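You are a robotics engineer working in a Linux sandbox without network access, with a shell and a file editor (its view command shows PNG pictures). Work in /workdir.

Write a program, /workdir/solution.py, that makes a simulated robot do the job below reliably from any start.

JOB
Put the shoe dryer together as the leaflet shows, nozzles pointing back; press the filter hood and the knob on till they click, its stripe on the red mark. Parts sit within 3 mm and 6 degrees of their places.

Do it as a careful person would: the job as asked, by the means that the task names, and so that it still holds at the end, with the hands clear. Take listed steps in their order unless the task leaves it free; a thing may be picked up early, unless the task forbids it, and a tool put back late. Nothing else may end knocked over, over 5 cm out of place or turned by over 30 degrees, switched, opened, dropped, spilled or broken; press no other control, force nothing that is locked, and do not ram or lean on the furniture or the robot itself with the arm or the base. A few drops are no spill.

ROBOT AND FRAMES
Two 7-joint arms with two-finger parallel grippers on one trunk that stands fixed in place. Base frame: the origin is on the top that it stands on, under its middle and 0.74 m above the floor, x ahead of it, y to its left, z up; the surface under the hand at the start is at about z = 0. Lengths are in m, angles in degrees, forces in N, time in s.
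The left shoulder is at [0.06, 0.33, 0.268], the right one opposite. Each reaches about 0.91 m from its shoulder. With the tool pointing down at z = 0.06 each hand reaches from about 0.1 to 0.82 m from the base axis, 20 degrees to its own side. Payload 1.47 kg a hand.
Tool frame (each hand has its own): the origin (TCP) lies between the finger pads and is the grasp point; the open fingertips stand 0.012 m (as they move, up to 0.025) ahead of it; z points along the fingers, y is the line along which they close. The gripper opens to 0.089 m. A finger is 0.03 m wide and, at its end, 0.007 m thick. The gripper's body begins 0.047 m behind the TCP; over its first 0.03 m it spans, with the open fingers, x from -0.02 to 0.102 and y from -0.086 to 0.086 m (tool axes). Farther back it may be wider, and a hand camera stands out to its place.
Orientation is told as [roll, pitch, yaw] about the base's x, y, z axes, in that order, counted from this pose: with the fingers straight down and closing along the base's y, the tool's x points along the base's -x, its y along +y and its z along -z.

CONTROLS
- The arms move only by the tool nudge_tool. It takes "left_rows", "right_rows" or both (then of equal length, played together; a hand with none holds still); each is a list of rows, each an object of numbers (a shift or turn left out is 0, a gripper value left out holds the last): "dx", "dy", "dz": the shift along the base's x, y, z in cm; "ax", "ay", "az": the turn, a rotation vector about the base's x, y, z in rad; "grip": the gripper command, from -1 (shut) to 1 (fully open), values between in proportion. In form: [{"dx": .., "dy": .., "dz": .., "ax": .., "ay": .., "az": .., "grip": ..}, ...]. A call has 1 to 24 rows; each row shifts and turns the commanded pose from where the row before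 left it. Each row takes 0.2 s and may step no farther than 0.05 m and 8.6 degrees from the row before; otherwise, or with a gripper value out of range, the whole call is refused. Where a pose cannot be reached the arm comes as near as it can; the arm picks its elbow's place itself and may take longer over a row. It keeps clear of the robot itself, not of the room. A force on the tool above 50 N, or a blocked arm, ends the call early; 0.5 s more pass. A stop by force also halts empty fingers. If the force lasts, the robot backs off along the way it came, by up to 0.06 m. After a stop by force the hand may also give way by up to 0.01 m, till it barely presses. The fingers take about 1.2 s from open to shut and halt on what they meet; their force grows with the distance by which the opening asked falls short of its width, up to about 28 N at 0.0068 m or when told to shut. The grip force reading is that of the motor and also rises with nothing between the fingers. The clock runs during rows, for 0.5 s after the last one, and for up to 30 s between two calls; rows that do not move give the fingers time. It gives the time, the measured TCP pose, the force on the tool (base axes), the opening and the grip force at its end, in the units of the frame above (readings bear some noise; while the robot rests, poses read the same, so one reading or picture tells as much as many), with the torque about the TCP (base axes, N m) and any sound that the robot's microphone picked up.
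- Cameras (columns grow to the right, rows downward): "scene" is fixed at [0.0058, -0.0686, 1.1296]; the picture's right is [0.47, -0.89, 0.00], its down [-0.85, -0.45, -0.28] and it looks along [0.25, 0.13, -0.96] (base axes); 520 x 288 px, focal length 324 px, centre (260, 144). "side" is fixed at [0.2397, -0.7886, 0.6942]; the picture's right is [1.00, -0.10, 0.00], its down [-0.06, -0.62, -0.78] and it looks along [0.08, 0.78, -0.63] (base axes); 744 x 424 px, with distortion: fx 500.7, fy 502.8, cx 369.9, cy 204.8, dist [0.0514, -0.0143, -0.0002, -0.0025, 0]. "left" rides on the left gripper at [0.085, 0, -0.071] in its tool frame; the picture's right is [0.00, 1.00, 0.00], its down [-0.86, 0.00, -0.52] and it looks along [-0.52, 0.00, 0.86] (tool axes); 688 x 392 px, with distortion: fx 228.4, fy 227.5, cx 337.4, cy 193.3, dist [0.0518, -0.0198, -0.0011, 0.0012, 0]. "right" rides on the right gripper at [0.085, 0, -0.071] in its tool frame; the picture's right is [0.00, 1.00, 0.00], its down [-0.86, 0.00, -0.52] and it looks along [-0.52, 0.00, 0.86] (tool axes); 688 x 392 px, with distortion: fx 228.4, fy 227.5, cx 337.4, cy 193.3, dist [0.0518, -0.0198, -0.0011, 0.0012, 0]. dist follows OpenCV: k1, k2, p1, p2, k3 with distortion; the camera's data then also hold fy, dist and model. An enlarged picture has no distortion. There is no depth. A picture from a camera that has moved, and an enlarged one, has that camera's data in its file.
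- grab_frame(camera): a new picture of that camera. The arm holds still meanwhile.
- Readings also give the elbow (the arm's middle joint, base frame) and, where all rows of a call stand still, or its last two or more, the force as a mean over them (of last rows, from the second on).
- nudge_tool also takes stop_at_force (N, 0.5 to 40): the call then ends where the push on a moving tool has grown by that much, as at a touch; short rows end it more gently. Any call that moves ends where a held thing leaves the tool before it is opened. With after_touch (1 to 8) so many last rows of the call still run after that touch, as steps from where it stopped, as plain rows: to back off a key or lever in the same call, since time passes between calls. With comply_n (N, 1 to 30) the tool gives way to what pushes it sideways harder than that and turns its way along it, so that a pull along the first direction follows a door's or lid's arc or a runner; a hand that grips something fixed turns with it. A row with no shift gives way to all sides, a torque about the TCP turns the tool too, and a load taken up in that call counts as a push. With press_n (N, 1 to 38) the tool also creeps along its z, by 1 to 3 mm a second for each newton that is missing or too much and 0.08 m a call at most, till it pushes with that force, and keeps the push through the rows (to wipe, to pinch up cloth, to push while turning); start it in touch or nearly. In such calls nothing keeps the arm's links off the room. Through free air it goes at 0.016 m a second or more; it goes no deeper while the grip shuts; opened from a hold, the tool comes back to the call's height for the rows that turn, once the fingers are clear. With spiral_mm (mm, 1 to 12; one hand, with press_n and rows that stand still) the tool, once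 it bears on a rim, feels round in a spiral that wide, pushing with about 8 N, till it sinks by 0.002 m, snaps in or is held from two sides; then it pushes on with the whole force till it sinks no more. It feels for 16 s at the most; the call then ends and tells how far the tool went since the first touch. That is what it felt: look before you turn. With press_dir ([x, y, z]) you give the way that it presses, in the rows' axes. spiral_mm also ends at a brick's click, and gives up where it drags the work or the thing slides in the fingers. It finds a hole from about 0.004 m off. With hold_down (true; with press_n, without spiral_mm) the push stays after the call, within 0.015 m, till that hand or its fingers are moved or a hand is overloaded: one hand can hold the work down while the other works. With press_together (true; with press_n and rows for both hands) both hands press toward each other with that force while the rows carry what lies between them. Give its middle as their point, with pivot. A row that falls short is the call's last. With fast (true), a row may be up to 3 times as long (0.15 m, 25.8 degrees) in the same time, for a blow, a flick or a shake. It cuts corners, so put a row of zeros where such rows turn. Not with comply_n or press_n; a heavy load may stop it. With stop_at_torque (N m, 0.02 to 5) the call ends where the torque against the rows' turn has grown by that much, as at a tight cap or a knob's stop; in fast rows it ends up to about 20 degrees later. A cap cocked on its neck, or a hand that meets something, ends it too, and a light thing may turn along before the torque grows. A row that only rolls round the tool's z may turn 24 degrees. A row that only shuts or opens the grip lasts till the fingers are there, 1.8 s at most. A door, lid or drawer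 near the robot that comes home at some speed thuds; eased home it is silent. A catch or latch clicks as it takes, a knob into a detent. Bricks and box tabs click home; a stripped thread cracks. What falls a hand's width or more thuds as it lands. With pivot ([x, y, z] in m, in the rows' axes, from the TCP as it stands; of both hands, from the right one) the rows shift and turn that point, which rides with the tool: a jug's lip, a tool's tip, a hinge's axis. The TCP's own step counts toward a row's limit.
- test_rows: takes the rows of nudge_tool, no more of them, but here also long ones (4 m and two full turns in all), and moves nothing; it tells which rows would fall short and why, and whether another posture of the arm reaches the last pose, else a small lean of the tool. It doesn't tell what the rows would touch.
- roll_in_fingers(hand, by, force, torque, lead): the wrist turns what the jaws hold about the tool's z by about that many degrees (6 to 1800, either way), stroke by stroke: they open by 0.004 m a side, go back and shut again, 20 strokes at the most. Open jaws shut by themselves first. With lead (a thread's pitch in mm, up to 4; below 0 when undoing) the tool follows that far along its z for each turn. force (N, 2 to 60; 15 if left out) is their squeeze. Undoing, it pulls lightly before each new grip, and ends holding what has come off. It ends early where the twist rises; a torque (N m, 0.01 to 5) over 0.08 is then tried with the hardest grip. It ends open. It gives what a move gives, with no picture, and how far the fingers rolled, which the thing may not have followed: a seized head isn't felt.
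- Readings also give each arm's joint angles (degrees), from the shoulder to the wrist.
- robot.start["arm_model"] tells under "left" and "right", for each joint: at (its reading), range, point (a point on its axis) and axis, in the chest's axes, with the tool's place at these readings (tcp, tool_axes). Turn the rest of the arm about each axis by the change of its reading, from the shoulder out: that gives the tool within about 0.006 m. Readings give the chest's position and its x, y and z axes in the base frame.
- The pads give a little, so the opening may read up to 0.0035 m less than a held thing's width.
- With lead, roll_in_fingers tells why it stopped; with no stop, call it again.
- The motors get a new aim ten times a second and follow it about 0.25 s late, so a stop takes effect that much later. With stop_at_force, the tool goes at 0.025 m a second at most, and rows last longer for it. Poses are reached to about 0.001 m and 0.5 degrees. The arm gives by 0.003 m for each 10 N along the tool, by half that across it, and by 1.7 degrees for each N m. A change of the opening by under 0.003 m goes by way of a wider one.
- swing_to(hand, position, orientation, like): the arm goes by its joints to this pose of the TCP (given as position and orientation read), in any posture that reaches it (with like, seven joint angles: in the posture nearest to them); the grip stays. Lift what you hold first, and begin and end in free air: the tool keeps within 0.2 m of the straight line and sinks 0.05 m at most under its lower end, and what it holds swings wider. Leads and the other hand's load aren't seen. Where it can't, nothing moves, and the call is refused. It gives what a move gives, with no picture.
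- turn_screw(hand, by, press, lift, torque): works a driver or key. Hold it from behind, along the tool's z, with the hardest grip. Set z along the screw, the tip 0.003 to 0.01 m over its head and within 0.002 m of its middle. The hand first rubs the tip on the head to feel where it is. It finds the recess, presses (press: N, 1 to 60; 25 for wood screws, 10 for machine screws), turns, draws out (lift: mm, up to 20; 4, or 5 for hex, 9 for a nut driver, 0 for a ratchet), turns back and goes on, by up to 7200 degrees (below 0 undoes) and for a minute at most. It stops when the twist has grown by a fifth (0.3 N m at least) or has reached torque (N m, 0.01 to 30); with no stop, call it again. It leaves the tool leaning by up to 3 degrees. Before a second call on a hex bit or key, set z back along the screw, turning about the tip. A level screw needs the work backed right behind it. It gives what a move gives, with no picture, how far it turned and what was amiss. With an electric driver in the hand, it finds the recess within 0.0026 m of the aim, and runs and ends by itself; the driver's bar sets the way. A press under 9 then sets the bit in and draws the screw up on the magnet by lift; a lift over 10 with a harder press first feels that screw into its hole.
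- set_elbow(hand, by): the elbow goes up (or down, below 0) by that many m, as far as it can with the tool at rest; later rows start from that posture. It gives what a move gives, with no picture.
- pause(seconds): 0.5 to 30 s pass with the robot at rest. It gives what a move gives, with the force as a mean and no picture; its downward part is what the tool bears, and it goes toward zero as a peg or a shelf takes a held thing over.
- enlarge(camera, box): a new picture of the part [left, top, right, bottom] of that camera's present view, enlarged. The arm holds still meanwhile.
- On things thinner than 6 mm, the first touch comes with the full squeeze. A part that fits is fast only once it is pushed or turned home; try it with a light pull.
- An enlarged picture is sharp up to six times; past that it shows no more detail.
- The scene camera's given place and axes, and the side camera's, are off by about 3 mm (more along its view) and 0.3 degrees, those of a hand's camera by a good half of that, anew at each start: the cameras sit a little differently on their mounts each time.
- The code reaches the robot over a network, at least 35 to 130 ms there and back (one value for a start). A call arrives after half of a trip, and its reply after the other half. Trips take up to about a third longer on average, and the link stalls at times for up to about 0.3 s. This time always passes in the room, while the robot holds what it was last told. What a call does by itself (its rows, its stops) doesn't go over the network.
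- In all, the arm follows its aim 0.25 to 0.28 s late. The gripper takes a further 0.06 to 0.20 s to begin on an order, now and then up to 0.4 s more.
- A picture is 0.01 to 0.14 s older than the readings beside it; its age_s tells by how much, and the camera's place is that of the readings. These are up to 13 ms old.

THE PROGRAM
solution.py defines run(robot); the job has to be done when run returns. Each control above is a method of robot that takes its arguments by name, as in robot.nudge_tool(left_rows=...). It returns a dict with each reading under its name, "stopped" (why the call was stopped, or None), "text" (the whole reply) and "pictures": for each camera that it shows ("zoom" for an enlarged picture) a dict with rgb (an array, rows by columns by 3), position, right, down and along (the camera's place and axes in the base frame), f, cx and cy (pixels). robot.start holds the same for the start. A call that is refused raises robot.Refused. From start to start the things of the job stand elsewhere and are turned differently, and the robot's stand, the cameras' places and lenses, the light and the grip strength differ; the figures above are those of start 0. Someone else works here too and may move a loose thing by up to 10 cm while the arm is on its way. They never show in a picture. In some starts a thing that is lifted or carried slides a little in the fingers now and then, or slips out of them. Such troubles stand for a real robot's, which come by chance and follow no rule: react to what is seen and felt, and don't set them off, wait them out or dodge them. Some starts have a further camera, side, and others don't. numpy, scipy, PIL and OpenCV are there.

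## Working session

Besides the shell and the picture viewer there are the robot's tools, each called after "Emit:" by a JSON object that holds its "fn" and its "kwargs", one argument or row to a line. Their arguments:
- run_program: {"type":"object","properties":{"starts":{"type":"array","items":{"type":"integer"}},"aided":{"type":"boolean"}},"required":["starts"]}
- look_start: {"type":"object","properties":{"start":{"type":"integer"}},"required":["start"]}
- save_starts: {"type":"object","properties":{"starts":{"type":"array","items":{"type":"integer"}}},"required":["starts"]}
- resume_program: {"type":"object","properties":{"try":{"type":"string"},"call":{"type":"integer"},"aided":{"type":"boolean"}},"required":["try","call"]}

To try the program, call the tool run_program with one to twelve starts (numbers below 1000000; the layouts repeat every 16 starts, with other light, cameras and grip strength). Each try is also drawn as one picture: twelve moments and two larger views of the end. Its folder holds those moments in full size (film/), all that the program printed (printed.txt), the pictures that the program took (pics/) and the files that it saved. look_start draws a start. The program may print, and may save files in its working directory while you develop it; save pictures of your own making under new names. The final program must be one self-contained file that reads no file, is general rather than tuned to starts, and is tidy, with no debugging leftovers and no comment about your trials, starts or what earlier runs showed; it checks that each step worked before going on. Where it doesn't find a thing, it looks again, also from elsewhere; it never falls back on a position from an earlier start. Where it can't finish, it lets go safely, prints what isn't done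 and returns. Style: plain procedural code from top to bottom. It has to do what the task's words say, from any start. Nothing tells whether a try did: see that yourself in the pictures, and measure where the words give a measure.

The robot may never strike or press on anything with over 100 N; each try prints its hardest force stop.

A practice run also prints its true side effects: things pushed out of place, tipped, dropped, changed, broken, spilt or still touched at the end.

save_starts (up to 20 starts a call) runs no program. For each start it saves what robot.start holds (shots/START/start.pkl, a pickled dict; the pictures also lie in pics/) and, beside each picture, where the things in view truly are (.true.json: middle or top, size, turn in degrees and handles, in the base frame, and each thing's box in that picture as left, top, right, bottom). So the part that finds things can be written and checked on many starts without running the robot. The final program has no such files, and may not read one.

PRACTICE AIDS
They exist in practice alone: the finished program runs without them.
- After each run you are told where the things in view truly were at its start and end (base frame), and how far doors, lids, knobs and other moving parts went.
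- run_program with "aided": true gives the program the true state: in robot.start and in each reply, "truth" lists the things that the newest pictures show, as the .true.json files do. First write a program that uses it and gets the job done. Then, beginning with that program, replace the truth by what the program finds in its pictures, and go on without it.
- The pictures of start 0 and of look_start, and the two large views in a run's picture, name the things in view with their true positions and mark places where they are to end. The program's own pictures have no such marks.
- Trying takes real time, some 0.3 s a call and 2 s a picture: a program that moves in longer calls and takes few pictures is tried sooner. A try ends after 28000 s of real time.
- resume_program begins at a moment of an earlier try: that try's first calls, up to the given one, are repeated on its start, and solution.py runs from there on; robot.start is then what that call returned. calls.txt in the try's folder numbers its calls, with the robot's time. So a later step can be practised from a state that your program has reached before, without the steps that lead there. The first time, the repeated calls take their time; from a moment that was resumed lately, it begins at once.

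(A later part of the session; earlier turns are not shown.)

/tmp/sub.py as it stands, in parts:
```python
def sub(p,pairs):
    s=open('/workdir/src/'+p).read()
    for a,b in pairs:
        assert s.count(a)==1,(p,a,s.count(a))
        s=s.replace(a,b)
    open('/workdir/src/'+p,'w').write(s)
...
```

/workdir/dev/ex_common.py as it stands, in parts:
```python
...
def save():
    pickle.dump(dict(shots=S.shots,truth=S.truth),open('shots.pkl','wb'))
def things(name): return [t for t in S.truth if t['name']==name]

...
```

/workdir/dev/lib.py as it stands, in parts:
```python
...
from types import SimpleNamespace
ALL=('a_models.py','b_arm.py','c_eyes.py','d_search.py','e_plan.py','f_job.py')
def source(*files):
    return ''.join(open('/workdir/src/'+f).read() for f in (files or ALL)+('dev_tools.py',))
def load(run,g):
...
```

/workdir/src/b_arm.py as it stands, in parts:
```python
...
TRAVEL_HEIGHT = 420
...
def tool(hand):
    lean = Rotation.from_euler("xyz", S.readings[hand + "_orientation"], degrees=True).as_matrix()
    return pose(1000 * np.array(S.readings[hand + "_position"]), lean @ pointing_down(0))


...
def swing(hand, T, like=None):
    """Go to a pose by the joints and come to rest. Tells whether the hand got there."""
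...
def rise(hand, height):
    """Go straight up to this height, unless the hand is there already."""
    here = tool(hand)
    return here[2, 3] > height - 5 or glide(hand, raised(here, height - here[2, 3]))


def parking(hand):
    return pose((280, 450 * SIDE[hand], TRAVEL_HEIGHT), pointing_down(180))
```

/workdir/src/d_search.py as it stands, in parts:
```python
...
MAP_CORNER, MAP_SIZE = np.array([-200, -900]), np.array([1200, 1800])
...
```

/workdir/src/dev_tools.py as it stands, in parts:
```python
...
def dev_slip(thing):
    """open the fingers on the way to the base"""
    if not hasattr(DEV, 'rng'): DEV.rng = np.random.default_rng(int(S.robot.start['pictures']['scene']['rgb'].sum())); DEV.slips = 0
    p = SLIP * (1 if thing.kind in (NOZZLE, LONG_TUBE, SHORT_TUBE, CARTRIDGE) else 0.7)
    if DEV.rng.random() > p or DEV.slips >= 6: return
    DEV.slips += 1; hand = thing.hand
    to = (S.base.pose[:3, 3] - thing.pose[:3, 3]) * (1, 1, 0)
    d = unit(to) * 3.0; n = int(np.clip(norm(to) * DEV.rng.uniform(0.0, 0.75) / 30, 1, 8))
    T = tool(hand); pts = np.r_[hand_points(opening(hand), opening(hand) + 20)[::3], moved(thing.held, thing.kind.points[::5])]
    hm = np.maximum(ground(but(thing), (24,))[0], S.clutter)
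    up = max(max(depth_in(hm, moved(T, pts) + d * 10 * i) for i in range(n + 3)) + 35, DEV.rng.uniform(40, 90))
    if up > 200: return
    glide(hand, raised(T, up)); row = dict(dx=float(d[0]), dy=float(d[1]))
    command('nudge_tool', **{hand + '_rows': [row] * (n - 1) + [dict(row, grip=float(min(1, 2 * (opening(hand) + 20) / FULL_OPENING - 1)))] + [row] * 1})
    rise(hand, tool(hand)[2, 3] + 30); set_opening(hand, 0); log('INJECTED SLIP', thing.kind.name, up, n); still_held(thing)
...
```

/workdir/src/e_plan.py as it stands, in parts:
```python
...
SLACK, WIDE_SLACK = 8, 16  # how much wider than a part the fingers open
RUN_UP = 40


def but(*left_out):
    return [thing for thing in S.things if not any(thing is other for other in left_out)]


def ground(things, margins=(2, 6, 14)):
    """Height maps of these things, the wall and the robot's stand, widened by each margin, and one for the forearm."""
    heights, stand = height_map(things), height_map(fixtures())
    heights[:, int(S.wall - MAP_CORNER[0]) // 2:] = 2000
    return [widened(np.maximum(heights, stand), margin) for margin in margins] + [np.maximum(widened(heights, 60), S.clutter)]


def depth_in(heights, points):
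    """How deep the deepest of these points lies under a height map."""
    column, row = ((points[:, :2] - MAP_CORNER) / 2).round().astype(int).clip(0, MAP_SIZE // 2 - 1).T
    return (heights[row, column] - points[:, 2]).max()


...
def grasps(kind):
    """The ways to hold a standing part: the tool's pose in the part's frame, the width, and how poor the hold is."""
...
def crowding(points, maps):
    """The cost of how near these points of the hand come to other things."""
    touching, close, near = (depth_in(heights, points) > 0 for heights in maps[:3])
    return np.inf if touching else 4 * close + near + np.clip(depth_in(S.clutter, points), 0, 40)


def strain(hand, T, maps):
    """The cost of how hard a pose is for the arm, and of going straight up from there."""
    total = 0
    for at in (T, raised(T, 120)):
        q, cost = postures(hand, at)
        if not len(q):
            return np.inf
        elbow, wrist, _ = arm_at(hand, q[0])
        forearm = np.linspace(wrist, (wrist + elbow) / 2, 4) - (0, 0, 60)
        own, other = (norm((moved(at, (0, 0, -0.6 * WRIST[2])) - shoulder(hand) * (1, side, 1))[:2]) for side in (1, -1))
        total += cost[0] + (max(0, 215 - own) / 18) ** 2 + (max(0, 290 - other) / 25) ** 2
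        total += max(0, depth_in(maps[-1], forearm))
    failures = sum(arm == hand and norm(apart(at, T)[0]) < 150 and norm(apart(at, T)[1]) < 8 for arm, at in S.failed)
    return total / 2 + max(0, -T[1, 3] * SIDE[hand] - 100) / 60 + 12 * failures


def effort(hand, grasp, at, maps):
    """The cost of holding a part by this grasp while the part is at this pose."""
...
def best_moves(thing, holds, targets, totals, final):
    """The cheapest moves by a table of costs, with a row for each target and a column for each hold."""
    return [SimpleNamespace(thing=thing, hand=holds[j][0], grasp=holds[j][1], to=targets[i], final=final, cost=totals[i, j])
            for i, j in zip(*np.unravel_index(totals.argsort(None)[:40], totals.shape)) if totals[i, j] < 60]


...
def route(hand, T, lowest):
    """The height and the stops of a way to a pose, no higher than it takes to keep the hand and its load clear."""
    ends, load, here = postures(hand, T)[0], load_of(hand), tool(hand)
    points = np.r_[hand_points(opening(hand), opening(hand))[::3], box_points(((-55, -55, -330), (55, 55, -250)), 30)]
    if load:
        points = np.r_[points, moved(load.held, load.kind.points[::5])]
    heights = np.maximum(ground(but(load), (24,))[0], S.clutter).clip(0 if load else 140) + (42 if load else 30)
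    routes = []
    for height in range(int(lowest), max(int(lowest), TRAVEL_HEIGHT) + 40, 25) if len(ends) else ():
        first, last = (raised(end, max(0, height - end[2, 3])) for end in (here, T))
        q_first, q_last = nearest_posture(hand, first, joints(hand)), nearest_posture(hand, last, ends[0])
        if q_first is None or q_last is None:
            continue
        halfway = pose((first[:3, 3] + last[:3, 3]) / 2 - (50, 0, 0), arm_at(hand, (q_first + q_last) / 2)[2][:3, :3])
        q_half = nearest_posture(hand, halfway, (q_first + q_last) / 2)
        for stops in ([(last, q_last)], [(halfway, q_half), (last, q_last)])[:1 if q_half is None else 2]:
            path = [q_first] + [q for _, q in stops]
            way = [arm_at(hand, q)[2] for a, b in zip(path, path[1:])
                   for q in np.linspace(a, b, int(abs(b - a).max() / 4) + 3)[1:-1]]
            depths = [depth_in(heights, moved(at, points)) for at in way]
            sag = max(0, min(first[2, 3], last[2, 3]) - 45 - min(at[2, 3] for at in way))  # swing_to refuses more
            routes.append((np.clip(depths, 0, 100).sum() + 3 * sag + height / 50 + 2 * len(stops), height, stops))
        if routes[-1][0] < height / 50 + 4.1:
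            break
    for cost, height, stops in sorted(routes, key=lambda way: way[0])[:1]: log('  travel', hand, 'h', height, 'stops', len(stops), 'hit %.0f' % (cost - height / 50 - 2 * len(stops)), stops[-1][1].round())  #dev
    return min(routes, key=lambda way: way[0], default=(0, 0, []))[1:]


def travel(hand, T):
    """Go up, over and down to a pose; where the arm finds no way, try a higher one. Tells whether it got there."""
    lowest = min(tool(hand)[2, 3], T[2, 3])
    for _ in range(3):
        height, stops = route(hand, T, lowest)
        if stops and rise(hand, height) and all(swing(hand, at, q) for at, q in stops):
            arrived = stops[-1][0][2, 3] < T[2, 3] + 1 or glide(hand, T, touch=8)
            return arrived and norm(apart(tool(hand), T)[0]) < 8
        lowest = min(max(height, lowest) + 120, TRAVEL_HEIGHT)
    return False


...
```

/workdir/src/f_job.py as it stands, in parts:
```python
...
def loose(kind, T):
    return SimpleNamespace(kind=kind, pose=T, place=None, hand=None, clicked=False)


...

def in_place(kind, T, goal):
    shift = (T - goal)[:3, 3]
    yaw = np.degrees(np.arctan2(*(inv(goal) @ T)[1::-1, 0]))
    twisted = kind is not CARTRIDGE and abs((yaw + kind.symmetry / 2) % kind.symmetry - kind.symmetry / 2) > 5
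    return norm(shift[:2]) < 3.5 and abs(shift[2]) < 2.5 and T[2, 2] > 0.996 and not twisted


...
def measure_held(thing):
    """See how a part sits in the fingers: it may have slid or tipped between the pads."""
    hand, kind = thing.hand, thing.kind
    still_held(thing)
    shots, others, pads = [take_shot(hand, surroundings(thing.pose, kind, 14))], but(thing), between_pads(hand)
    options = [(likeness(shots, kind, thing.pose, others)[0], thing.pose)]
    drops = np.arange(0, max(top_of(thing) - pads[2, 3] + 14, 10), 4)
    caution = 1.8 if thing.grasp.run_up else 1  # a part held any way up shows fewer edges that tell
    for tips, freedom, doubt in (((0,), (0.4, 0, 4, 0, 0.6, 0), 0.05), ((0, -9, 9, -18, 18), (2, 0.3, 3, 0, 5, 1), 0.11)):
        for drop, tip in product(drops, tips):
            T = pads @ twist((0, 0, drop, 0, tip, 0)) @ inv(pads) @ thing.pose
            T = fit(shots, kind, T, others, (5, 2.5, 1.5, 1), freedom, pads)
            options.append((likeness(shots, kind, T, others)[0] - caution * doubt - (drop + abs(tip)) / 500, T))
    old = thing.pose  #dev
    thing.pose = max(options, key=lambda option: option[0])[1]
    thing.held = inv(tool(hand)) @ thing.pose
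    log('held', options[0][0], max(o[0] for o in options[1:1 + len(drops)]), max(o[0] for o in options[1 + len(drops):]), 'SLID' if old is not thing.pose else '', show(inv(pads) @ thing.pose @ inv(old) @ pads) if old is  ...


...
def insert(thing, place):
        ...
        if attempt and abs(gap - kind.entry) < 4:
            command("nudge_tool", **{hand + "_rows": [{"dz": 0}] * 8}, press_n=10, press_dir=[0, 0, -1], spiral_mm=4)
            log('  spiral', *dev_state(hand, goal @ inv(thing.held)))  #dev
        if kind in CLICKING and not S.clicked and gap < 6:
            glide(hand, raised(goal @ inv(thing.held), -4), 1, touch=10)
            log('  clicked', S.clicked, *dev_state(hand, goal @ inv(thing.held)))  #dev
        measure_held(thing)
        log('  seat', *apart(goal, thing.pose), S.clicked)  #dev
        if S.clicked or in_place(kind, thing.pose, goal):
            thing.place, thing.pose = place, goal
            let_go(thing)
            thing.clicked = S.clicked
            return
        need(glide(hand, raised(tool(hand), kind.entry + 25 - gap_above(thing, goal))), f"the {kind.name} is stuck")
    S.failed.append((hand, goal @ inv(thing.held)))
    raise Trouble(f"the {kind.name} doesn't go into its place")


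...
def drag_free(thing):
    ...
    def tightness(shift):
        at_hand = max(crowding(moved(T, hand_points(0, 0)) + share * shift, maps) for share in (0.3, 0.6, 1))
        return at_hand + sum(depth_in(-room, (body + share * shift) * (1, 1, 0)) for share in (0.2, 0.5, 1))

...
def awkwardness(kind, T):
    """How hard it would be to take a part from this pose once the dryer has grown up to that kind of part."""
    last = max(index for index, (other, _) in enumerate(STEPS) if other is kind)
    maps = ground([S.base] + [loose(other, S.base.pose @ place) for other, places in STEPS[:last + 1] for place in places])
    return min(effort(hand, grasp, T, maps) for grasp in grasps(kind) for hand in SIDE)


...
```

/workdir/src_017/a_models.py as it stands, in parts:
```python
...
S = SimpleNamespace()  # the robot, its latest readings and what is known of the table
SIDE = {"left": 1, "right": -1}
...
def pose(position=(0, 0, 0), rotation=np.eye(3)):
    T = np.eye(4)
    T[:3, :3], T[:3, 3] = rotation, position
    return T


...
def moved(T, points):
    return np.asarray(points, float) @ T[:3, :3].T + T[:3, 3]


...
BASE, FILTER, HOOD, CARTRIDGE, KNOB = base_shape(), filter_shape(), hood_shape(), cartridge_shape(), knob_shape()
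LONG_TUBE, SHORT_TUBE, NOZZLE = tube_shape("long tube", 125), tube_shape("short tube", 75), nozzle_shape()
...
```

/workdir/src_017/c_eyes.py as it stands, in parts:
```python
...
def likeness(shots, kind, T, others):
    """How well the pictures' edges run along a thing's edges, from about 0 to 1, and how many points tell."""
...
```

```bash
cd /workdir; grep -h "held " runs/020_start*/log.txt runs/017_start*/log.txt 2>/dev/null | grep SLID | cut -c1-200 | head -60; echo; grep -h "  seat" runs/020_start*/log.txt | cut -c1-120 | awk '{print}' | head -80
```

```text
[416 727s] held 0.42 0.51 0.51 SLID [-0.6 -0.  -4.6  0.  -0.2 -0. ] 39.9 E(-1 -2 2|0 tilt3)
[460 808s] held 0.3 0.37 0.4 SLID [-3.6 -0.1 -1.3 -0.   5.6 -0.2] 38.7 E(0 1 0|0 tilt7)
[285 507s] held 0.33 0.68 0.64 SLID [-0.1  0.   5.   0.  -0.1  0. ] 47.7 E(1 0 0|0)
[382 662s] held 0.47 0.54 0.53 SLID [-0.5  0.  -3.2  0.   0.1  0. ] 39.5 E(0 1 1|0 tilt2)
[423 743s] held 0.6 0.62 0.57 SLID [ 0.5 -0.  -0.7 -0.  -0.8  0. ] 41.0 E(-2 0 0|0 tilt1)
[295 525s] held 0.37 0.71 0.64 SLID [-0.   0.   5.7 -0.  -0.8  0. ] 48.3 E(-1 1 -1|0)
[357 628s] held 0.38 0.46 0.61 SLID [-5.5 -0.  -3.1 -0.   1.1 -0.2] 40.6 E(0 0 -1|0 tilt1)
[386 674s] held 0.43 0.49 0.48 SLID [-1.   0.  -2.4 -0.  -0.3  0. ] 39.6 E(1 1 0|0 tilt3)
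[565 930s] held 0.12 0.49 0.49 SLID [-1.1  0.1 -1.4  0.   3.4 -0.1] 32.3 E(0 -1 -1|6 tilt93)

[115 211s]   seat [ 0.3 -0.1  0. ] [ 0.   0.  -0.1] False
[145 270s]   seat [ 0.7 -0.3 -0.4] [-0.2 -0.1  0. ] True
[175 325s]   seat [0.2 0.1 0. ] [-0.  -0.1  0.4] False
[209 377s]   seat [ 0.  -0.2  0.1] [-0.  0.  0.] True
[240 428s]   seat [-0.1 -0.3  0. ] [ 0.   0.  -0.3] False
[270 479s]   seat [ 0.  -0.2  0.1] [-0.1  0.   0. ] False
[299 533s]   seat [ 0.4  0.2 -0. ] [-0.1 -0.2 -0.1] False
[334 592s]   seat [ 0.9 -0.3 -0.1] [-0.  -0.1  0.1] False
[364 640s]   seat [0.5 0.1 0.2] [ 0.1  0.1 -0. ] False
[394 694s]   seat [ 0.6 -0.1  0. ] [-0.3 -0.4  0.3] False
[424 740s]   seat [0.9 0.2 2.8] [ 0.2 -0.3  0.1] False
[434 756s]   seat [0.4 0.3 2.5] [ 0.2 -0.3  0.1] False
[444 771s]   seat [0.2 0.2 2.6] [ 0.1 -0.3 -0.2] False
[454 788s]   seat [ 1.1 -0.4  2.8] [ 0.1 -0.2  0.2] False
[666 1159s]   seat [ 0.2  0.6 -0.6] [0.1 0.1 0. ] False
[699 1214s]   seat [ 0.  -0.3  0.1] [ 0.   0.1 -0.4] False
[109 208s]   seat [-0.4  0.6  0.3] [ 0.3  0.1 -0. ] False
[139 258s]   seat [0.5 0.1 0.4] [ 0.1  0.1 -0.1] True
[171 309s]   seat [ 0.2  0.  -0. ] [ 0.2  0.2 -0.1] False
[201 367s]   seat [-0.4 -0.7  0.2] [-0.  -0.   0.3] True
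[231 413s]   seat [ 0.5 -1.4 -0.1] [-0.1 -0.   0.2] False
[261 460s]   seat [-0.5 -0.3  0. ] [-0. -0. -0.] False
[292 518s]   seat [ 0.3 -0.2  0. ] [-0.   0.2  0.1] False
[326 570s]   seat [0.1 0.  0.2] [-0.2  0.1 -0. ] False
[356 620s]   seat [-0.3  0.1 -0.1] [ 0.1 -0.2  0.2] False
[389 672s]   seat [-0.8  0.7  2. ] [0. 0. 0.] False
[420 722s]   seat [ 1.   0.6 -0.1] [-0.1 -0.1  0.1] False
[453 776s]   seat [-0.  -1.3  0.3] [-0.   0.2 -0.1] False
[167 331s]   seat [-0.6  0.7 -0.1] [0.  0.  0.2] False
[200 382s]   seat [-0.1 -1.2  9.7] [ 0.3 -0.1  0.1] False
[210 397s]   seat [0.3 0.7 0.2] [-0.1  0.  -0.2] True
[242 450s]   seat [-0.6 -0.3  0.1] [-0.1 -0.2 -0.1] False
[272 497s]   seat [0.4 0.3 0. ] [-0.  -0.1 -0. ] True
[302 543s]   seat [0.7 0.8 0.2] [ 0.2 -0.4  0.2] False
[332 598s]   seat [-0.1 -0.4 -0.1] [-0.4  0.   0.2] False
[361 642s]   seat [-0.3  0.8 -0.1] [-0.   0.  -0.2] False
[393 693s]   seat [-0.  -1.1  0. ] [-0.1  0.4 -0. ] False
[423 743s]   seat [-1.   0.3  1. ] [ 0.   0.8 -0. ] False
[454 793s]   seat [ 1.3 -1.1 -0.6] [ 0.  -0.8  0.3] False
[485 847s]   seat [ 1.5 -0.2  0. ] [0.3 0.1 0.3] False
[518 903s]   seat [1.4 0.3 0.2] [ 0.   0.  -0.2] False
[108 209s]   seat [ 0.3 -0.  -0. ] [-0.1 -0.1 -0.1] False
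[142 266s]   seat [-0.   0.2  0.2] [-0.1  0.1 -0.2] True
[182 341s]   seat [0.1 0.5 0.2] [-0.   0.2 -0.1] False
[212 388s]   seat [-0.4 -0.   0.1] [ 0.1 -0.1  0. ] True
[242 436s]   seat [-0.5  0.2  0.1] [ 0.3 -0.   0. ] False
[271 488s]   seat [-0.3 -0.1  0.3] [-0.2  0.4  0.2] False
[302 535s]   seat [ 0.4 -0.1 -0.3] [ 0.1 -0.  -0.2] False
[334 587s]   seat [ 0.7 -0.5  0.3] [ 0.2 -0.1 -0.1] False
[364 638s]   seat [-0.3 -0.7 -0.3] [-0.   0.3  0.1] False
[393 685s]   seat [0.4 0.1 0.9] [-0.1  0.1 -0.2] False
[422 735s]   seat [ 0.5 -0.7  0.2] [0.1 0.1 0.2] False
[453 788s]   seat [ 0.2  0.7 -0.3] [-0.1  0.3  0. ] False
[192 359s]   seat [-0.2 -0.3 -0. ] [-0.  -0.1 -0.1] False
[222 419s]   seat [0.4 0.  0. ] [ 0.   0.  -0.1] True
[252 465s]   seat [ 0.7 -0.7 -0.1] [ 0.1  0.  -0.3] False
[286 518s]   seat [-0.1  0.6  0.3] [ 0.2  0.2 -0.1] True
[316 567s]   seat [0.2 0.5 0.2] [-0.  -0.1 -0.4] False
[346 616s]   seat [0.  0.4 0.1] [-0.2  0.1  0.2] False
[377 664s]   seat [0.1 1.3 0.1] [0.5 0.6 0.3] False
[434 778s]   seat [ 0.4 -0.2  0.3] [0.  0.3 0. ] False
[470 834s]   seat [ 0.1  0.3 -0.4] [ 0.1 -0.1 -0.2] False
[499 883s]   seat [-0.6 -0.  -0.2] [ 0.  0. -0.] False
[532 938s]   seat [-0.1  0.2 -0. ] [-0.  -0.1 -0.2] False
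[563 987s]   seat [-0.1 -0.5  0.1] [-0.  -0.  -0.3] False
```

```bash
cd /workdir; grep -n -B6 -A10 "swing refused" runs/020_start8/log.txt | cut -c1-230 | head -60; grep -c "swing refused" runs/0{17,19,20}_start*/log.txt; grep -i -h "refus" runs/020_start8/calls.txt runs/020_start8/printed.txt | head
```

```text
37-[90 175s] calibrated right 10 [0.82, 0.61, -5.78, -0.01, -0.0, -0.03] E(0 0 2|0) [0.49, 0.83, 0.49, 0.58, 0.39, 0.42, 0.96, 0.77, 0.79, 0.72]
38-[92 175s] ==== filter left cost 3.22 lean 20 width 40 final True [166.4 183.7] 
39-[93 182s]   travel left h 190 stops 1 hit 0 [  32.  -46.    5.  159.   15.   84. -150.]
40-[97 193s] look -1.51 [ 0.6 -0.5] 0.91 770 roomy True E(0 -1 0|1)
41-[102 200s] closed 40.2 26.8 [0.2 0.4 0.  0.  0.  0.2] 0.9 E(0 0 0|0)
42-[103 201s]   travel left h 161 stops 1 hit 0 [ 61.  -5. -10. 133. -14.  68. 147.]
43:[104 203s] swing refused sag 0 dev 15 [  33.  -44.    5.  163.   15.   78. -152.] [ 61.  -5. -10. 133. -14.  68. 147.]
44-[104 203s]   travel left h 281 stops 1 hit 0 [ 43. -11.   9. 119. -11.  87. 141.]
45:[105 205s] swing refused sag 0 dev 17 [  32.  -47.    3.  145.   13.   99. -148.] [ 43. -11.   9. 119. -11.  87. 141.]
46-[105 205s]   travel left h 401 stops 1 hit 0 [ 46. -10.   6.  98. -12. 107. 138.]
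47:[106 208s] swing refused sag 0 dev 14 [  33.  -42.    2.  122.   13.  116. -144.] [ 46. -10.   6.  98. -12. 107. 138.]
48-[106 208s] TROUBLE the left hand didn't get to where it should
49-[106 208s]   travel left h 152 stops 1 hit 0 [ 46. -14. -20. 143. -25.  62. 132.]
50-[110 220s] held 0.89 0.85 0.79   40.2 E(-1 0 0|1)
51-[114 227s]    nudge_tool stopped in row 3 (left hand): touch
52-[114 227s]   lowered off [ 1.7 -1.2  0.1] F [-0.4, -0.2, 0.1] [0.03, 0.0, 0.02] 40.2
53-[115 229s]   open [0.9, -0.2, 0.1]
54-[117 233s]   travel left h 301 stops 1 hit 0 [-20. -40.  -5. 119.  -3. 101. -24.]
55-[120 240s]   travel left h 419 stops 1 hit 0 [-18. -60.  -9. 133.   3.  82. -24.]
56-[123 242s]   travel left h 444 stops 1 hit 0 [ -35.  -22.  -12.  102.   10.  114. -132.]
57-[126 247s]   travel left h 443 stops 1 hit 0 [ 24. -47.  14. 127.  -6.  77.  36.]
runs/017_start12/log.txt:45
runs/017_start13/log.txt:3
runs/019_start12/log.txt:1
runs/019_start13/log.txt:9
runs/019_start14/log.txt:0
runs/020_start12/log.txt:0
runs/020_start13/log.txt:0
runs/020_start15/log.txt:0
runs/020_start27/log.txt:0
runs/020_start8/log.txt:3
```

```bash
cd /workdir; grep -h "swing refused" runs/0*/log.txt | cut -c1-200 | tail -40; grep -n "swing_to" runs/020_start8/calls.txt | sed -n 30,50p | cut -c1-400
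```

```text
[137 231s] swing refused it found no way there; nothing moved
[137 231s] swing refused it found no way there; nothing moved
[137 231s] swing refused it found no way there; nothing moved
[137 231s] swing refused it found no way there; nothing moved
[137 231s] swing refused it found no way there; nothing moved
[137 231s] swing refused it found no way there; nothing moved
[137 231s] swing refused it found no way there; nothing moved
[137 231s] swing refused it found no way there; nothing moved
[137 231s] swing refused it found no way there; nothing moved
[137 231s] swing refused it found no way there; nothing moved
[137 231s] swing refused it found no way there; nothing moved
[137 231s] swing refused it found no way there; nothing moved
[137 231s] swing refused it found no way there; nothing moved
[137 231s] swing refused it found no way there; nothing moved
[137 231s] swing refused it found no way there; nothing moved
[137 231s] swing refused it found no way there; nothing moved
[137 231s] swing refused it found no way there; nothing moved
[137 231s] swing refused it found no way there; nothing moved
[137 231s] swing refused it found no way there; nothing moved
[137 231s] swing refused it found no way there; nothing moved
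[137 231s] swing refused it found no way there; nothing moved
[137 231s] swing refused it found no way there; nothing moved
[137 231s] swing refused it found no way there; nothing moved
[137 231s] swing refused it found no way there; nothing moved
[298 499s] swing refused it found no way there; nothing moved
[299 501s] swing refused it found no way there; nothing moved
[460 747s] swing refused it found no way there; nothing moved
[848 1496s] swing refused it found no way there; nothing moved
[397 735s] swing refused it found no way there; nothing moved
[398 737s] swing refused it found no way there; nothing moved
[399 740s] swing refused it found no way there; nothing moved
[515 958s] swing refused it found no way there; nothing moved
[516 961s] swing refused it found no way there; nothing moved
[517 963s] swing refused it found no way there; nothing moved
[517 963s] swing refused it found no way there; nothing moved
[517 963s] swing refused it found no way there; nothing moved
[517 963s] swing refused it found no way there; nothing moved
[104 203s] swing refused sag 0 dev 15 [  33.  -44.    5.  163.   15.   78. -152.] [ 61.  -5. -10. 133. -14.  68. 147.]
[105 205s] swing refused sag 0 dev 17 [  32.  -47.    3.  145.   13.   99. -148.] [ 43. -11.   9. 119. -11.  87. 141.]
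[106 208s] swing refused sag 0 dev 14 [  33.  -42.    2.  122.   13.  116. -144.] [ 46. -10.   6.  98. -12. 107. 138.]
107:107 214.3 s swing_to
118:118 236.8 s swing_to
121:121 241.3 s swing_to
124:124 245.5 s swing_to
127:127 251.0 s swing_to
130:130 255.2 s swing_to
133:133 260.6 s swing_to
136:136 264.5 s swing_to
139:139 268.8 s swing_to
142:142 274.2 s swing_to
145:145 278.4 s swing_to
148:148 283.8 s swing_to
151:151 288.0 s swing_to
154:154 291.8 s swing_to
157:157 295.9 s swing_to
160:160 299.9 s swing_to
163:163 304.2 s swing_to
166:166 307.7 s swing_to
171:171 327.8 s swing_to
182:182 347.1 s swing_to
201:201 376.6 s swing_to
```

```bash
cd /workdir; grep -n "====\|hemmed\|out of reach\|wall\|search" runs/020_start15/log.txt | cut -c1-230 | head -50; cat dev/t_clut.py | head -60; cat dev/t_plan.py | head -70
```

```text
17:[54 83s] search base [0.43, 'E(0 0 2|0)', 0.12, 0.11]
18:[54 83s] search nozzle [0.7, 'E(-1 0 -1|-1)', 0.59, 'E(-1 0 -1|1)', 0.58, 'E(-1 0 -1|0)', 0.55, 'E(0 1 -1|1)', 0.13, 0.12, 0.11]
19:[54 83s] search long tube [0.59, 'E(0 -1 -1|-2)', 0.57, 'E(0 -1 -1|-1)', 0.3, 0.3, 0.27, 0.27, 0.21, 0.19, 0.16]
20:[54 83s] search short tube [0.64, 'E(-1 -1 -1|4)', 0.61, 'E(-1 -1 -1|0)', 0.34, 0.3, 0.25, 0.24, 0.23, 0.22, 0.18]
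21:[54 83s] search filter hood [0.6, 'E(-2 1 -1|0)', 0.12, 0.1, 0.09, 0.09, 0.08, 0.08, 0.07, 0.06]
22:[54 83s] search filter [0.68, 'E(-3 0 0|0)', 0.2, 0.18, 0.13, 0.13, 0.11, 0.11, 0.11, 0.1, 0.06]
23:[54 83s] search cartridge [0.76, 'E(-1 0 0|-8)', 0.27]
24:[54 83s] search knob [0.83, 'E(-1 1 0|13)', 0.3, 0.28, 0.25, 0.23, 0.2, 0.19, 0.17, 0.14, 0.13]
25:[54 83s] wall 744 found 13
38:[90 170s]   hemmed in nozzle [475.3 213.8]
39:[92 170s] ==== nozzle left cost 54.13 lean 0 width 40 final False [475.3 213.8] [338. 486.   0.   0.   0.  45.]
48:[114 219s]   hemmed in filter hood [205.2 572.3]
49:[116 219s] ==== filter hood left cost 53.18 lean 0 width 53 final False [205.2 572.3] [500. 482.   0.   0.   0. -45.]
58:[143 287s] ==== filter left cost 2.55 lean -10 width 40 final True [240.6 356.6] 
74:[173 335s] ==== filter hood left cost 5.06 lean 0 width 53 final True [500. 482.] 
99:[219 411s] ==== cartridge right cost 0.11 lean 0 width 25 final True [ 404.2 -227.4] 
113:[248 453s] ==== knob right cost 0.1 lean 0 width 32 final True [ 373.3 -286.2] 
127:[278 501s] ==== long tube right cost 0.12 lean 0 width 34 final True [485.7  54.1] 
141:[308 548s] ==== long tube right cost 0.66 lean 0 width 34 final True [ 542.4 -166.6] 
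157:[338 602s] ==== short tube right cost 0.41 lean 0 width 48 final True [ 454.5 -165. ] 
172:[369 654s] ==== short tube left cost 0.32 lean 0 width 48 final True [414.4 372.9] 
188:[399 698s] ==== nozzle left cost 3.87 lean -10 width 40 final True [132.3   9.5] 
203:[429 748s] ==== nozzle left cost 2.13 lean -10 width 40 final True [171.1 166. ] 
219:[460 799s] ==== nozzle left cost 0.05 lean 0 width 40 final True [338. 486.] 
235:[493 858s] ==== nozzle right cost 3.52 lean -10 width 40 final True [ 313.5 -200.8] 
from lib import *
exec(source())
ims=[]
for run in sys.argv[1:]:
    d=pickle.load(open(glob.glob(f'/workdir/runs/{run}')[0]+'/shots.pkl','rb'))
    c=d['clutter'].astype(np.float32)
    im=cv2.applyColorMap(np.uint8(c/280*255),cv2.COLORMAP_JET)[...,::-1].copy(); im[c==0]=255
    tr=d['truth']; tr=tr['things'] if isinstance(tr,dict) else tr
    seen={}
    for _,_,t in d['notes'][:60]:
        for x in (t['things'] if isinstance(t,dict) else t): seen.setdefault((x['name'],round(x['centre'][0],2),round(x['centre'][1],2)),x)
    for x in seen.values():
        cx=(np.array(x['centre'][:2])*1000-MAP_CORNER)/2; s=np.array(x['size'])*1000
        box=cv2.boxPoints(((cx[0],cx[1]),(s[0]/2,s[1]/2),x['yaw']))
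        own=x['name'] in NAMES.values()
        cv2.polylines(im,[box.round().astype(np.int32)],True,(0,160,0) if own else (0,0,0),1)
        if not own: print(run,x['name'],(np.array(x['centre'])*1000).round(),s.round(),x['yaw'])
    ims.append(np.ascontiguousarray(im.transpose(1,0,2)[::-1,::-1]))
mont(ims,2,'/workdir/pics/m.png')
from lib import *
import json
exec(source())
def log(*a): pass
def first_in_reach(options): return next(iter(options),None)
def layout(k):
    T={}
    for f in glob.glob(f'/workdir/shots/{k%16}/pics/*.true.json'):
        for t in json.load(open(f))['things']: T[t['name']+str(t['centre'])]=t
    S.things=[loose(a,b) for a,b in true_things(T.values(),globals())]
    S.things.sort(key=lambda t:t.kind is not BASE); S.base=S.things[0]; S.failed=[]; S.detour=30
    S.wall=648 if k%16==1 else 748; S.clutter=np.zeros(map_shape(2),np.float32)
    for t in T.values():
        c=np.array(t['centre'])*1e3
        if t['name']=='leaflet':
            for u in range(0,193,4): paint(S.clutter,(moved(level(c[0],c[1],0,t['yaw']),bar(420,193-u,0,0,u/2))[:,:2]-MAP_CORNER)/2,u*1.6+10)
        if t['name']=='new brush':
            paint(S.clutter,(bar(110,70,0,*c[:2])[:,:2]-MAP_CORNER)/2,135)
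            S.clutter[int(c[1]+1130-MAP_CORNER[1])//2:]=280; S.clutter[:int(c[1]-150-MAP_CORNER[1])//2,(220-MAP_CORNER[0])//2:]=280
if __name__=='__main__':
  for k in map(int,sys.argv[1:]):
    layout(k); out=[]; t0=time.time()
    for n in range(20):
        if not open_steps(): break
        kind,places=open_steps()[0]
        try: p=choose_move(kind); need(p,"")
        except Trouble as e:
            out.append(kind.name[-4:]+':NONE'); c=[t for t in S.things if t.kind is kind and t.place is None]
            if not c: break
            c[0].place=places[0]; c[0].pose=S.base.pose@places[0]; continue
        t=p.thing; out.append('%s%s:%s%.0f/%d'%('' if p.final else 'VIA-',t.kind.name[-4:] if 'tube' not in t.kind.name else t.kind.name[:4],p.hand[0],p.cost,p.grasp.lean))
        t.pose=p.to
        if p.final: t.place=inv(S.base.pose)@p.to
    print(k,' '.join(out),round(time.time()-t0),flush=True)
```

```bash
cd /workdir; ls runs/020_start15; ls dev; ls shots | head -30
```

```text
calls.txt
film
film.png
log.txt
pics
printed.txt
shots.pkl
solution.py
base_par.pkl
base_par2.pkl
base_par4.pkl
ev.py
ex1.py
ex2.py
ex3.py
ex4.py
ex_common.py
fall_23.pkl
fall_25.pkl
g_base.py
g_base2.py
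g_base3.py
g_base4.py
g_base5.py
g_noz.py
g_noz0.py
g_parts.py
geo.py
geo0.py
ik.py
lg.sh
lib.py
mont.py
noz_par.pkl
sm.sh
sub.py
t_branch.py
t_cal.py
t_close.py
t_clut.py
t_clut2.py
t_fall.py
t_fing.py
t_flip.py
t_held.py
t_knob.py
t_mount.py
t_mount2.py
t_notes.py
t_plan.py
t_plan2.py
t_pose.py
t_post.py
t_reach.py
t_right.py
t_right2.py
t_search.py
v.py
v1.py
0
1
10
11
12
13
14
15
2
3
4
5
6
7
8
9
```

```bash
cd /workdir/dev; python t_clut.py 020_start15 020_start8 020_start12 020_start13
```

```text
020_start15 new brush [ 410. -415.   63.] [109. 109.  36.] 0.0
020_start15 leaflet [638. 118. 133.] [420. 193. 265.] -88.0
020_start15 end cap [ 285. -560.   95.] [28. 28. 24.] 90.0
020_start15 shaft spacer [ 285. -580.   95.] [42. 42. 14.] 90.0
020_start15 worn brush [ 285. -606.   95.] [109. 109.  36.] -90.0
020_start15 wheel cradle [ 410. -415.   13.] [ 64. 100.  26.] -90.0
020_start8 leaflet [642.   9. 133.] [420. 193. 265.] -91.0
020_start8 lint filter [266. 685.  96.] [ 40.  22. 171.] -90.0
020_start8 wall brush [336. 685.  96.] [ 40.  32. 171.] -90.0
020_start8 wall brush [186. 685.  96.] [ 40.  32. 171.] -90.0
020_start8 new brush [ 410. -515.   63.] [109. 109.  36.] 0.0
020_start8 worn brush [ 285. -706.   95.] [109. 109.  36.] -90.0
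020_start8 wheel cradle [ 410. -515.   13.] [ 64. 100.  26.] -90.0
020_start8 end cap [ 285. -660.   95.] [28. 28. 24.] 90.0
020_start8 shaft spacer [ 285. -680.   95.] [42. 42. 14.] 90.0
020_start12 leaflet [637. 109. 133.] [420. 193. 265.] -92.0
020_start12 new brush [ 410. -415.   63.] [109. 109.  36.] 0.0
020_start12 wheel cradle [ 410. -415.   13.] [ 64. 100.  26.] -90.0
020_start12 lint filter [266. 785.  96.] [ 40.  22. 171.] -90.0
020_start12 end cap [ 285. -560.   95.] [28. 28. 24.] 90.0
020_start12 shaft spacer [ 285. -580.   95.] [42. 42. 14.] 90.0
020_start12 worn brush [ 285. -606.   95.] [109. 109.  36.] -90.0
020_start13 leaflet [ 625. -115.  133.] [420. 193. 265.] -86.0
020_start13 new brush [ 410. -515.   63.] [109. 109.  36.] 0.0
020_start13 lint filter [266. 685.  96.] [ 40.  22. 171.] -90.0
020_start13 wall brush [336. 685.  96.] [ 40.  32. 171.] -90.0
020_start13 end cap [ 285. -660.   95.] [28. 28. 24.] 90.0
020_start13 shaft spacer [ 285. -680.   95.] [42. 42. 14.] 90.0
020_start13 worn brush [ 285. -706.   95.] [109. 109.  36.] -90.0
020_start13 wall brush [186. 685.  96.] [ 40.  32. 171.] -90.0
```

View /workdir/pics/m.png

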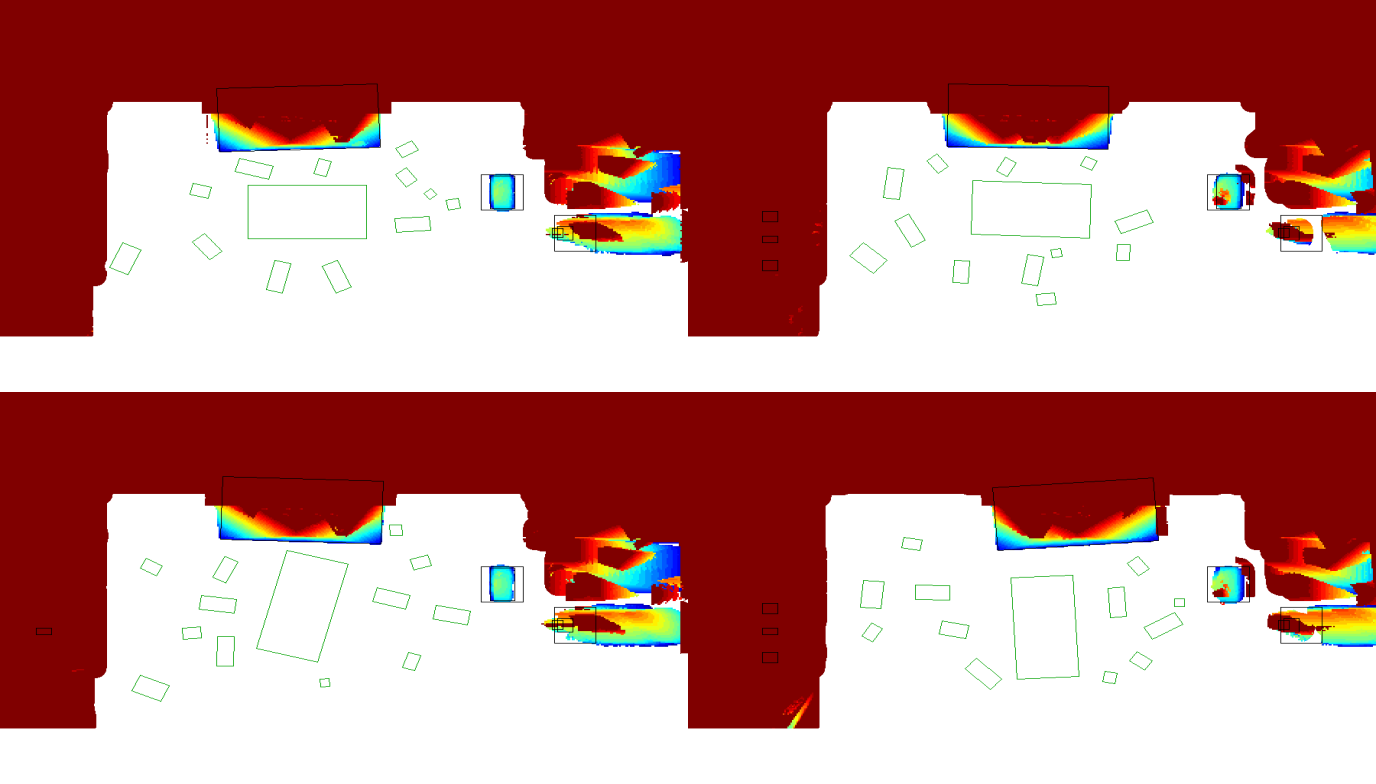

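```bash
cd /workdir; ls shots/15/pics; python - <<'E'
from PIL import Image
import glob
ims=[Image.open(f).convert('RGB') for f in ['shots/15/pics/000_scene.png']+glob.glob('shots/15/pics/000_side.png')+['shots/15/pics/000_left.png']]
W=1400; im=Image.new('RGB',(W,900))
im.paste(ims[0].resize((1040,576),Image.LANCZOS),(0,0))
x=0
for i in ims[1:]:
    im.paste(i.resize((int(i.width*320/i.height),320)),(x,578)); x+=int(i.width*320/i.height)
im.save('pics/m.png')
E
```

```text
000_left.json
000_left.png
000_left.true.json
000_right.json
000_right.png
000_right.true.json
000_scene.json
000_scene.png
000_scene.true.json
000_side.json
000_side.png
000_side.true.json
```

View /workdir/pics/m.png

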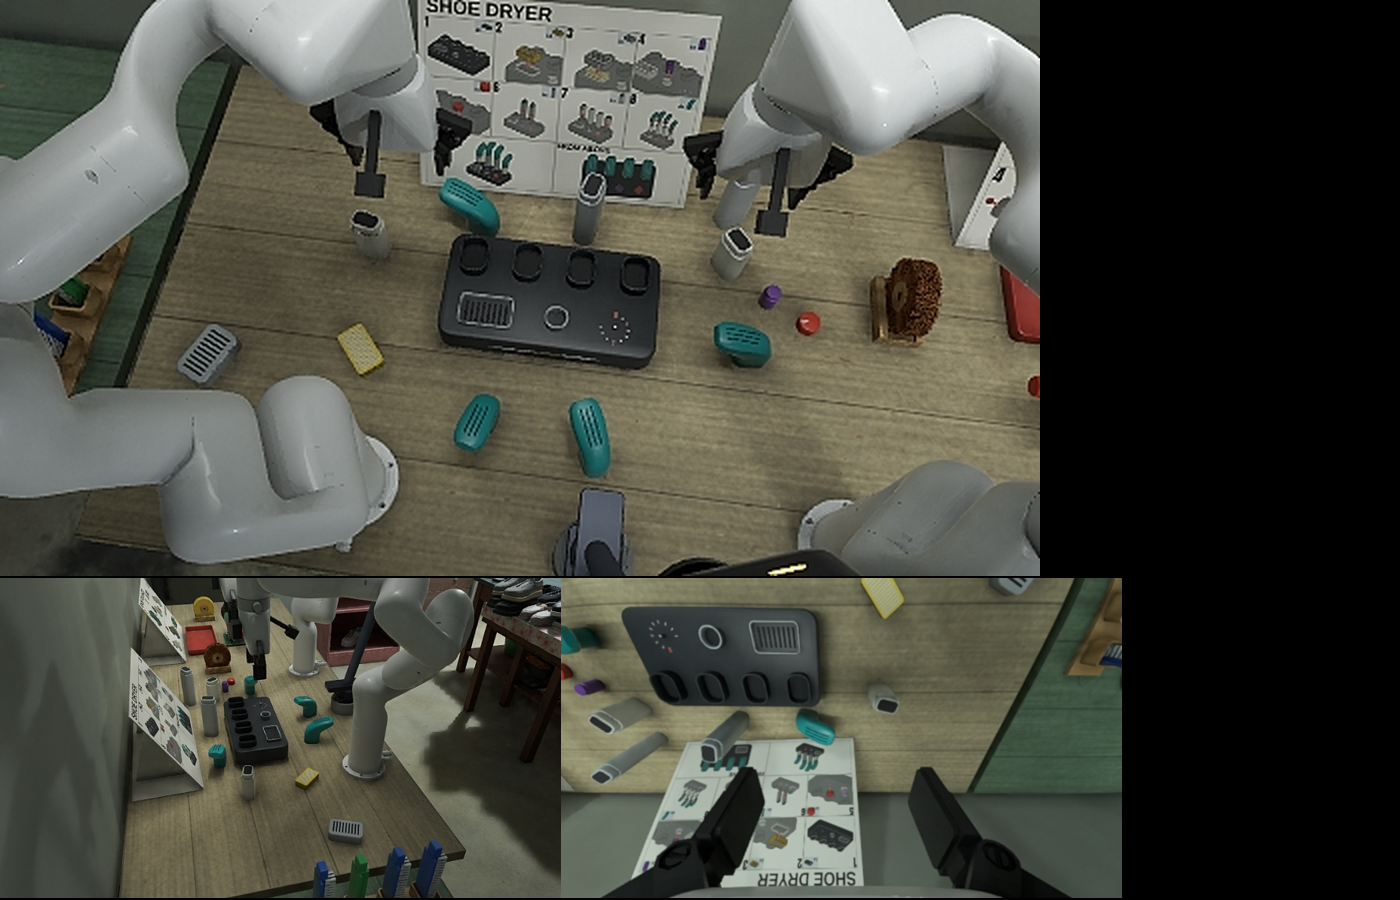

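```bash
cd /workdir/dev; cat > t_cost.py <<'E'
from lib import *
exec(source())
def log(*a): pass
def first_in_reach(options): return next(iter(options),None)
KINDS={k.name:k for k in (BASE,FILTER,HOOD,CARTRIDGE,KNOB,LONG_TUBE,SHORT_TUBE,NOZZLE)}
def setup(run):
    d=pickle.load(open(f'/workdir/runs/{run}/shots.pkl','rb'))
    sh=next(s for s in d['shots'] if s['tag'].startswith('pick'))
    S.things=[loose(KINDS[t['kind']],t['pose']) for t in sh['things']]; S.base=S.things[0]
    S.clutter=d['clutter'].astype(np.float32); S.wall=d['wall']; S.failed=[]; S.detour=30
if __name__=='__main__':
  for run in sys.argv[1:]:
    setup(run)
    for t in but(S.base):
        maps=ground(but(t))
        cs=sorted(((effort(h,g,t.pose,maps),h,g) for g in grasps(t.kind) for h in SIDE),key=lambda x:x[0])
        c,h,g=cs[0]; pts=moved(t.pose@g.pose,g.points)
        col,row=((pts[:,:2]-MAP_CORNER)/2).round().astype(int).clip(0,MAP_SIZE//2-1).T
        dep=S.clutter[row,col]-pts[:,2]
        if c>8 or awkwardness(t.kind,t.pose)>12: print(run,t.kind.name,t.pose[:2,3].round(),'now %.1f'%c,h,g.lean,'later %.1f'%awkwardness(t.kind,t.pose),'crowd %.1f strain %.1f'%(crowding(pts,maps),strain(h,t.pose@g.pose,maps)),'share %.3f'%(dep>0).mean(),pts[dep.argmax()].round(),dep.max().round())
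E
python t_cost.py 020_start15 020_start8 020_start12 020_start13 020_start27
```

```text
020_start15 nozzle [475. 214.] now 45.6 left 0 later inf crowd 45.0 strain 0.1 share 0.014 [552. 211.  88.] 72.0
020_start15 filter hood [205. 572.] now 40.1 left 0 later 40.1 crowd 40.0 strain 0.1 share 0.117 [210. 619.  17.] 263.0
020_start12 nozzle [187. 306.] now 6.7 left -20 later 18.2 crowd 1.0 strain 3.1 share 0.000 [201. 283.  31.] -31.0
020_start27 filter [207. 352.] now 12.7 left -20 later 3.0 crowd 5.0 strain 6.4 share 0.000 [193. 331.  12.] -12.0
```

```bash
cd /workdir; cp -r src src_020; cd dev; python - <<'E'
from sub import *
sub('e_plan.py',[
('''def depth_in(heights, points):
    """How deep the deepest of these points lies under a height map."""
    column, row = ((points[:, :2] - MAP_CORNER) / 2).round().astype(int).clip(0, MAP_SIZE // 2 - 1).T
    return (heights[row, column] - points[:, 2]).max()
''','''def depths_in(heights, points):
    """How deep each of these points lies under a height map."""
    column, row = ((points[:, :2] - MAP_CORNER) / 2).round().astype(int).clip(0, MAP_SIZE // 2 - 1).T
    return heights[row, column] - points[:, 2]
'''),
('''    touching, close, near = (depth_in(heights, points) > 0 for heights in maps[:3])
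    return np.inf if touching else 4 * close + near + np.clip(depth_in(S.clutter, points), 0, 40)
''','''    touching, close, near = (depths_in(heights, points).max() > 0 for heights in maps[:3])
    unsure = depths_in(S.clutter, points)
    return np.inf if touching else 4 * close + near + unsure.max().clip(0, 30) + min(100 * (unsure > 0).mean(), 20)
'''),
('max(0, depth_in(maps[-1], forearm))','max(0, depths_in(maps[-1], forearm).max())'),
('depths = [depth_in(heights, moved(at, points)) for at in way]','depths = [depths_in(heights, moved(at, points)).max() for at in way]'),
('if totals[i, j] < 60]','if totals[i, j] < 75]'),
('''    """Go up, over and down to a pose; where the arm finds no way, try a higher one. Tells whether it got there."""
    lowest = min(tool(hand)[2, 3], T[2, 3])
    for _ in range(3):
        height, stops = route(hand, T, lowest)
''','''    """Go up, over and down to a pose. Tells whether the hand got there.

    Where the arm finds no way, it tries a higher one, and at last one from its parking place.
    """
    lowest = min(tool(hand)[2, 3], T[2, 3])
    for attempt in range(4):
        if attempt == 3 and not (rise(hand, TRAVEL_HEIGHT) and swing(hand, parking(hand))):
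            break
        height, stops = route(hand, T, lowest)
'''),
('''RUN_UP = 40
''','''RUN_UP = 40  # how far the hand goes along its fingers to reach a fallen part
'''),
])
sub('f_job.py',[
('sum(depth_in(-room, (body + share * shift) * (1, 1, 0)) for share in (0.2, 0.5, 1))','sum(depths_in(-room, (body + share * shift) * (1, 1, 0)).max() for share in (0.2, 0.5, 1))'),
('def in_place(kind, T, goal):','def in_place(kind, T, goal, gap=2.5):'),
('abs(shift[2]) < 2.5 and','-2.5 < shift[2] < gap and'),
('''        if S.clicked or in_place(kind, thing.pose, goal):
''','''        if S.clicked or in_place(kind, thing.pose, goal, kind.entry / 2):  # that far in, it settles when let go
'''),
('''            options.append((likeness(shots, kind, T, others)[0] - caution * doubt - (drop + abs(tip)) / 500, T))
''','''            oddness = caution * doubt + (drop + abs(tip)) / 500 + max(0, (T - thing.pose)[2, 3]) / 80
            options.append((likeness(shots, kind, T, others)[0] - oddness, T))
'''),
])
sub('dev_tools.py',[('max(depth_in(hm, moved(T, pts) + d * 10 * i) for','max(depths_in(hm, moved(T, pts) + d * 10 * i).max() for')])
E
cat sub.py; grep -n "depth_in" ../src/*.py; cat t_held.py | head -50
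```

```text
def sub(p,pairs):
    s=open('/workdir/src/'+p).read()
    for a,b in pairs:
        assert s.count(a)==1,(p,a,s.count(a))
        s=s.replace(a,b)
    open('/workdir/src/'+p,'w').write(s)
def between(p,a,b,new):
    s=open('/workdir/src/'+p).read()
    i=s.index(a); j=s.index(b,i) if b else len(s)
    open('/workdir/src/'+p,'w').write(s[:i]+new+s[j:])
from lib import *
exec(source())
d=load(sys.argv[1],globals()); ims=[]; last=None
for s in d['shots']:
    S.things=s.things
    held=[t for t in s.things if t.hand]
    if not held or s.f<240 and last==s.call-1: last=s.call; continue
    if last==s.call-1: last=s.call; continue
    last=s.call
    t=held[0]; U,tr=true_pose(s,t,globals())
    if U is None or 280<s.call<312 or 344<s.call<354 or 520<s.call<549: continue
    pads=s.tool@level(0,0,12)
    T=fit([s],t.kind,U,but(t),(4,2,1.5,1),(2,0.3,3,0,4,1),pads)
    T2=fit([s],t.kind,U,but(t),(4,2,1.5,1),(0.7,0.3,3,0,1,1),pads)
    print(s.call,t.kind.name,'tilt',tr['tilt'],'%.2f %d'%likeness([s],t.kind,T,but(t)),show(inv(pads)@T@inv(U)@pads),'%.2f'%likeness([s],t.kind,T2,but(t))[0],show(inv(pads)@T2@inv(U)@pads))
    if s.call in (178,209,241,336,442,479): ims.append(overlay(s,[(t.kind,T,but(t),(255,0,255))],globals(),0.6))
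mont(ims,2,'/workdir/pics/m.png')
```

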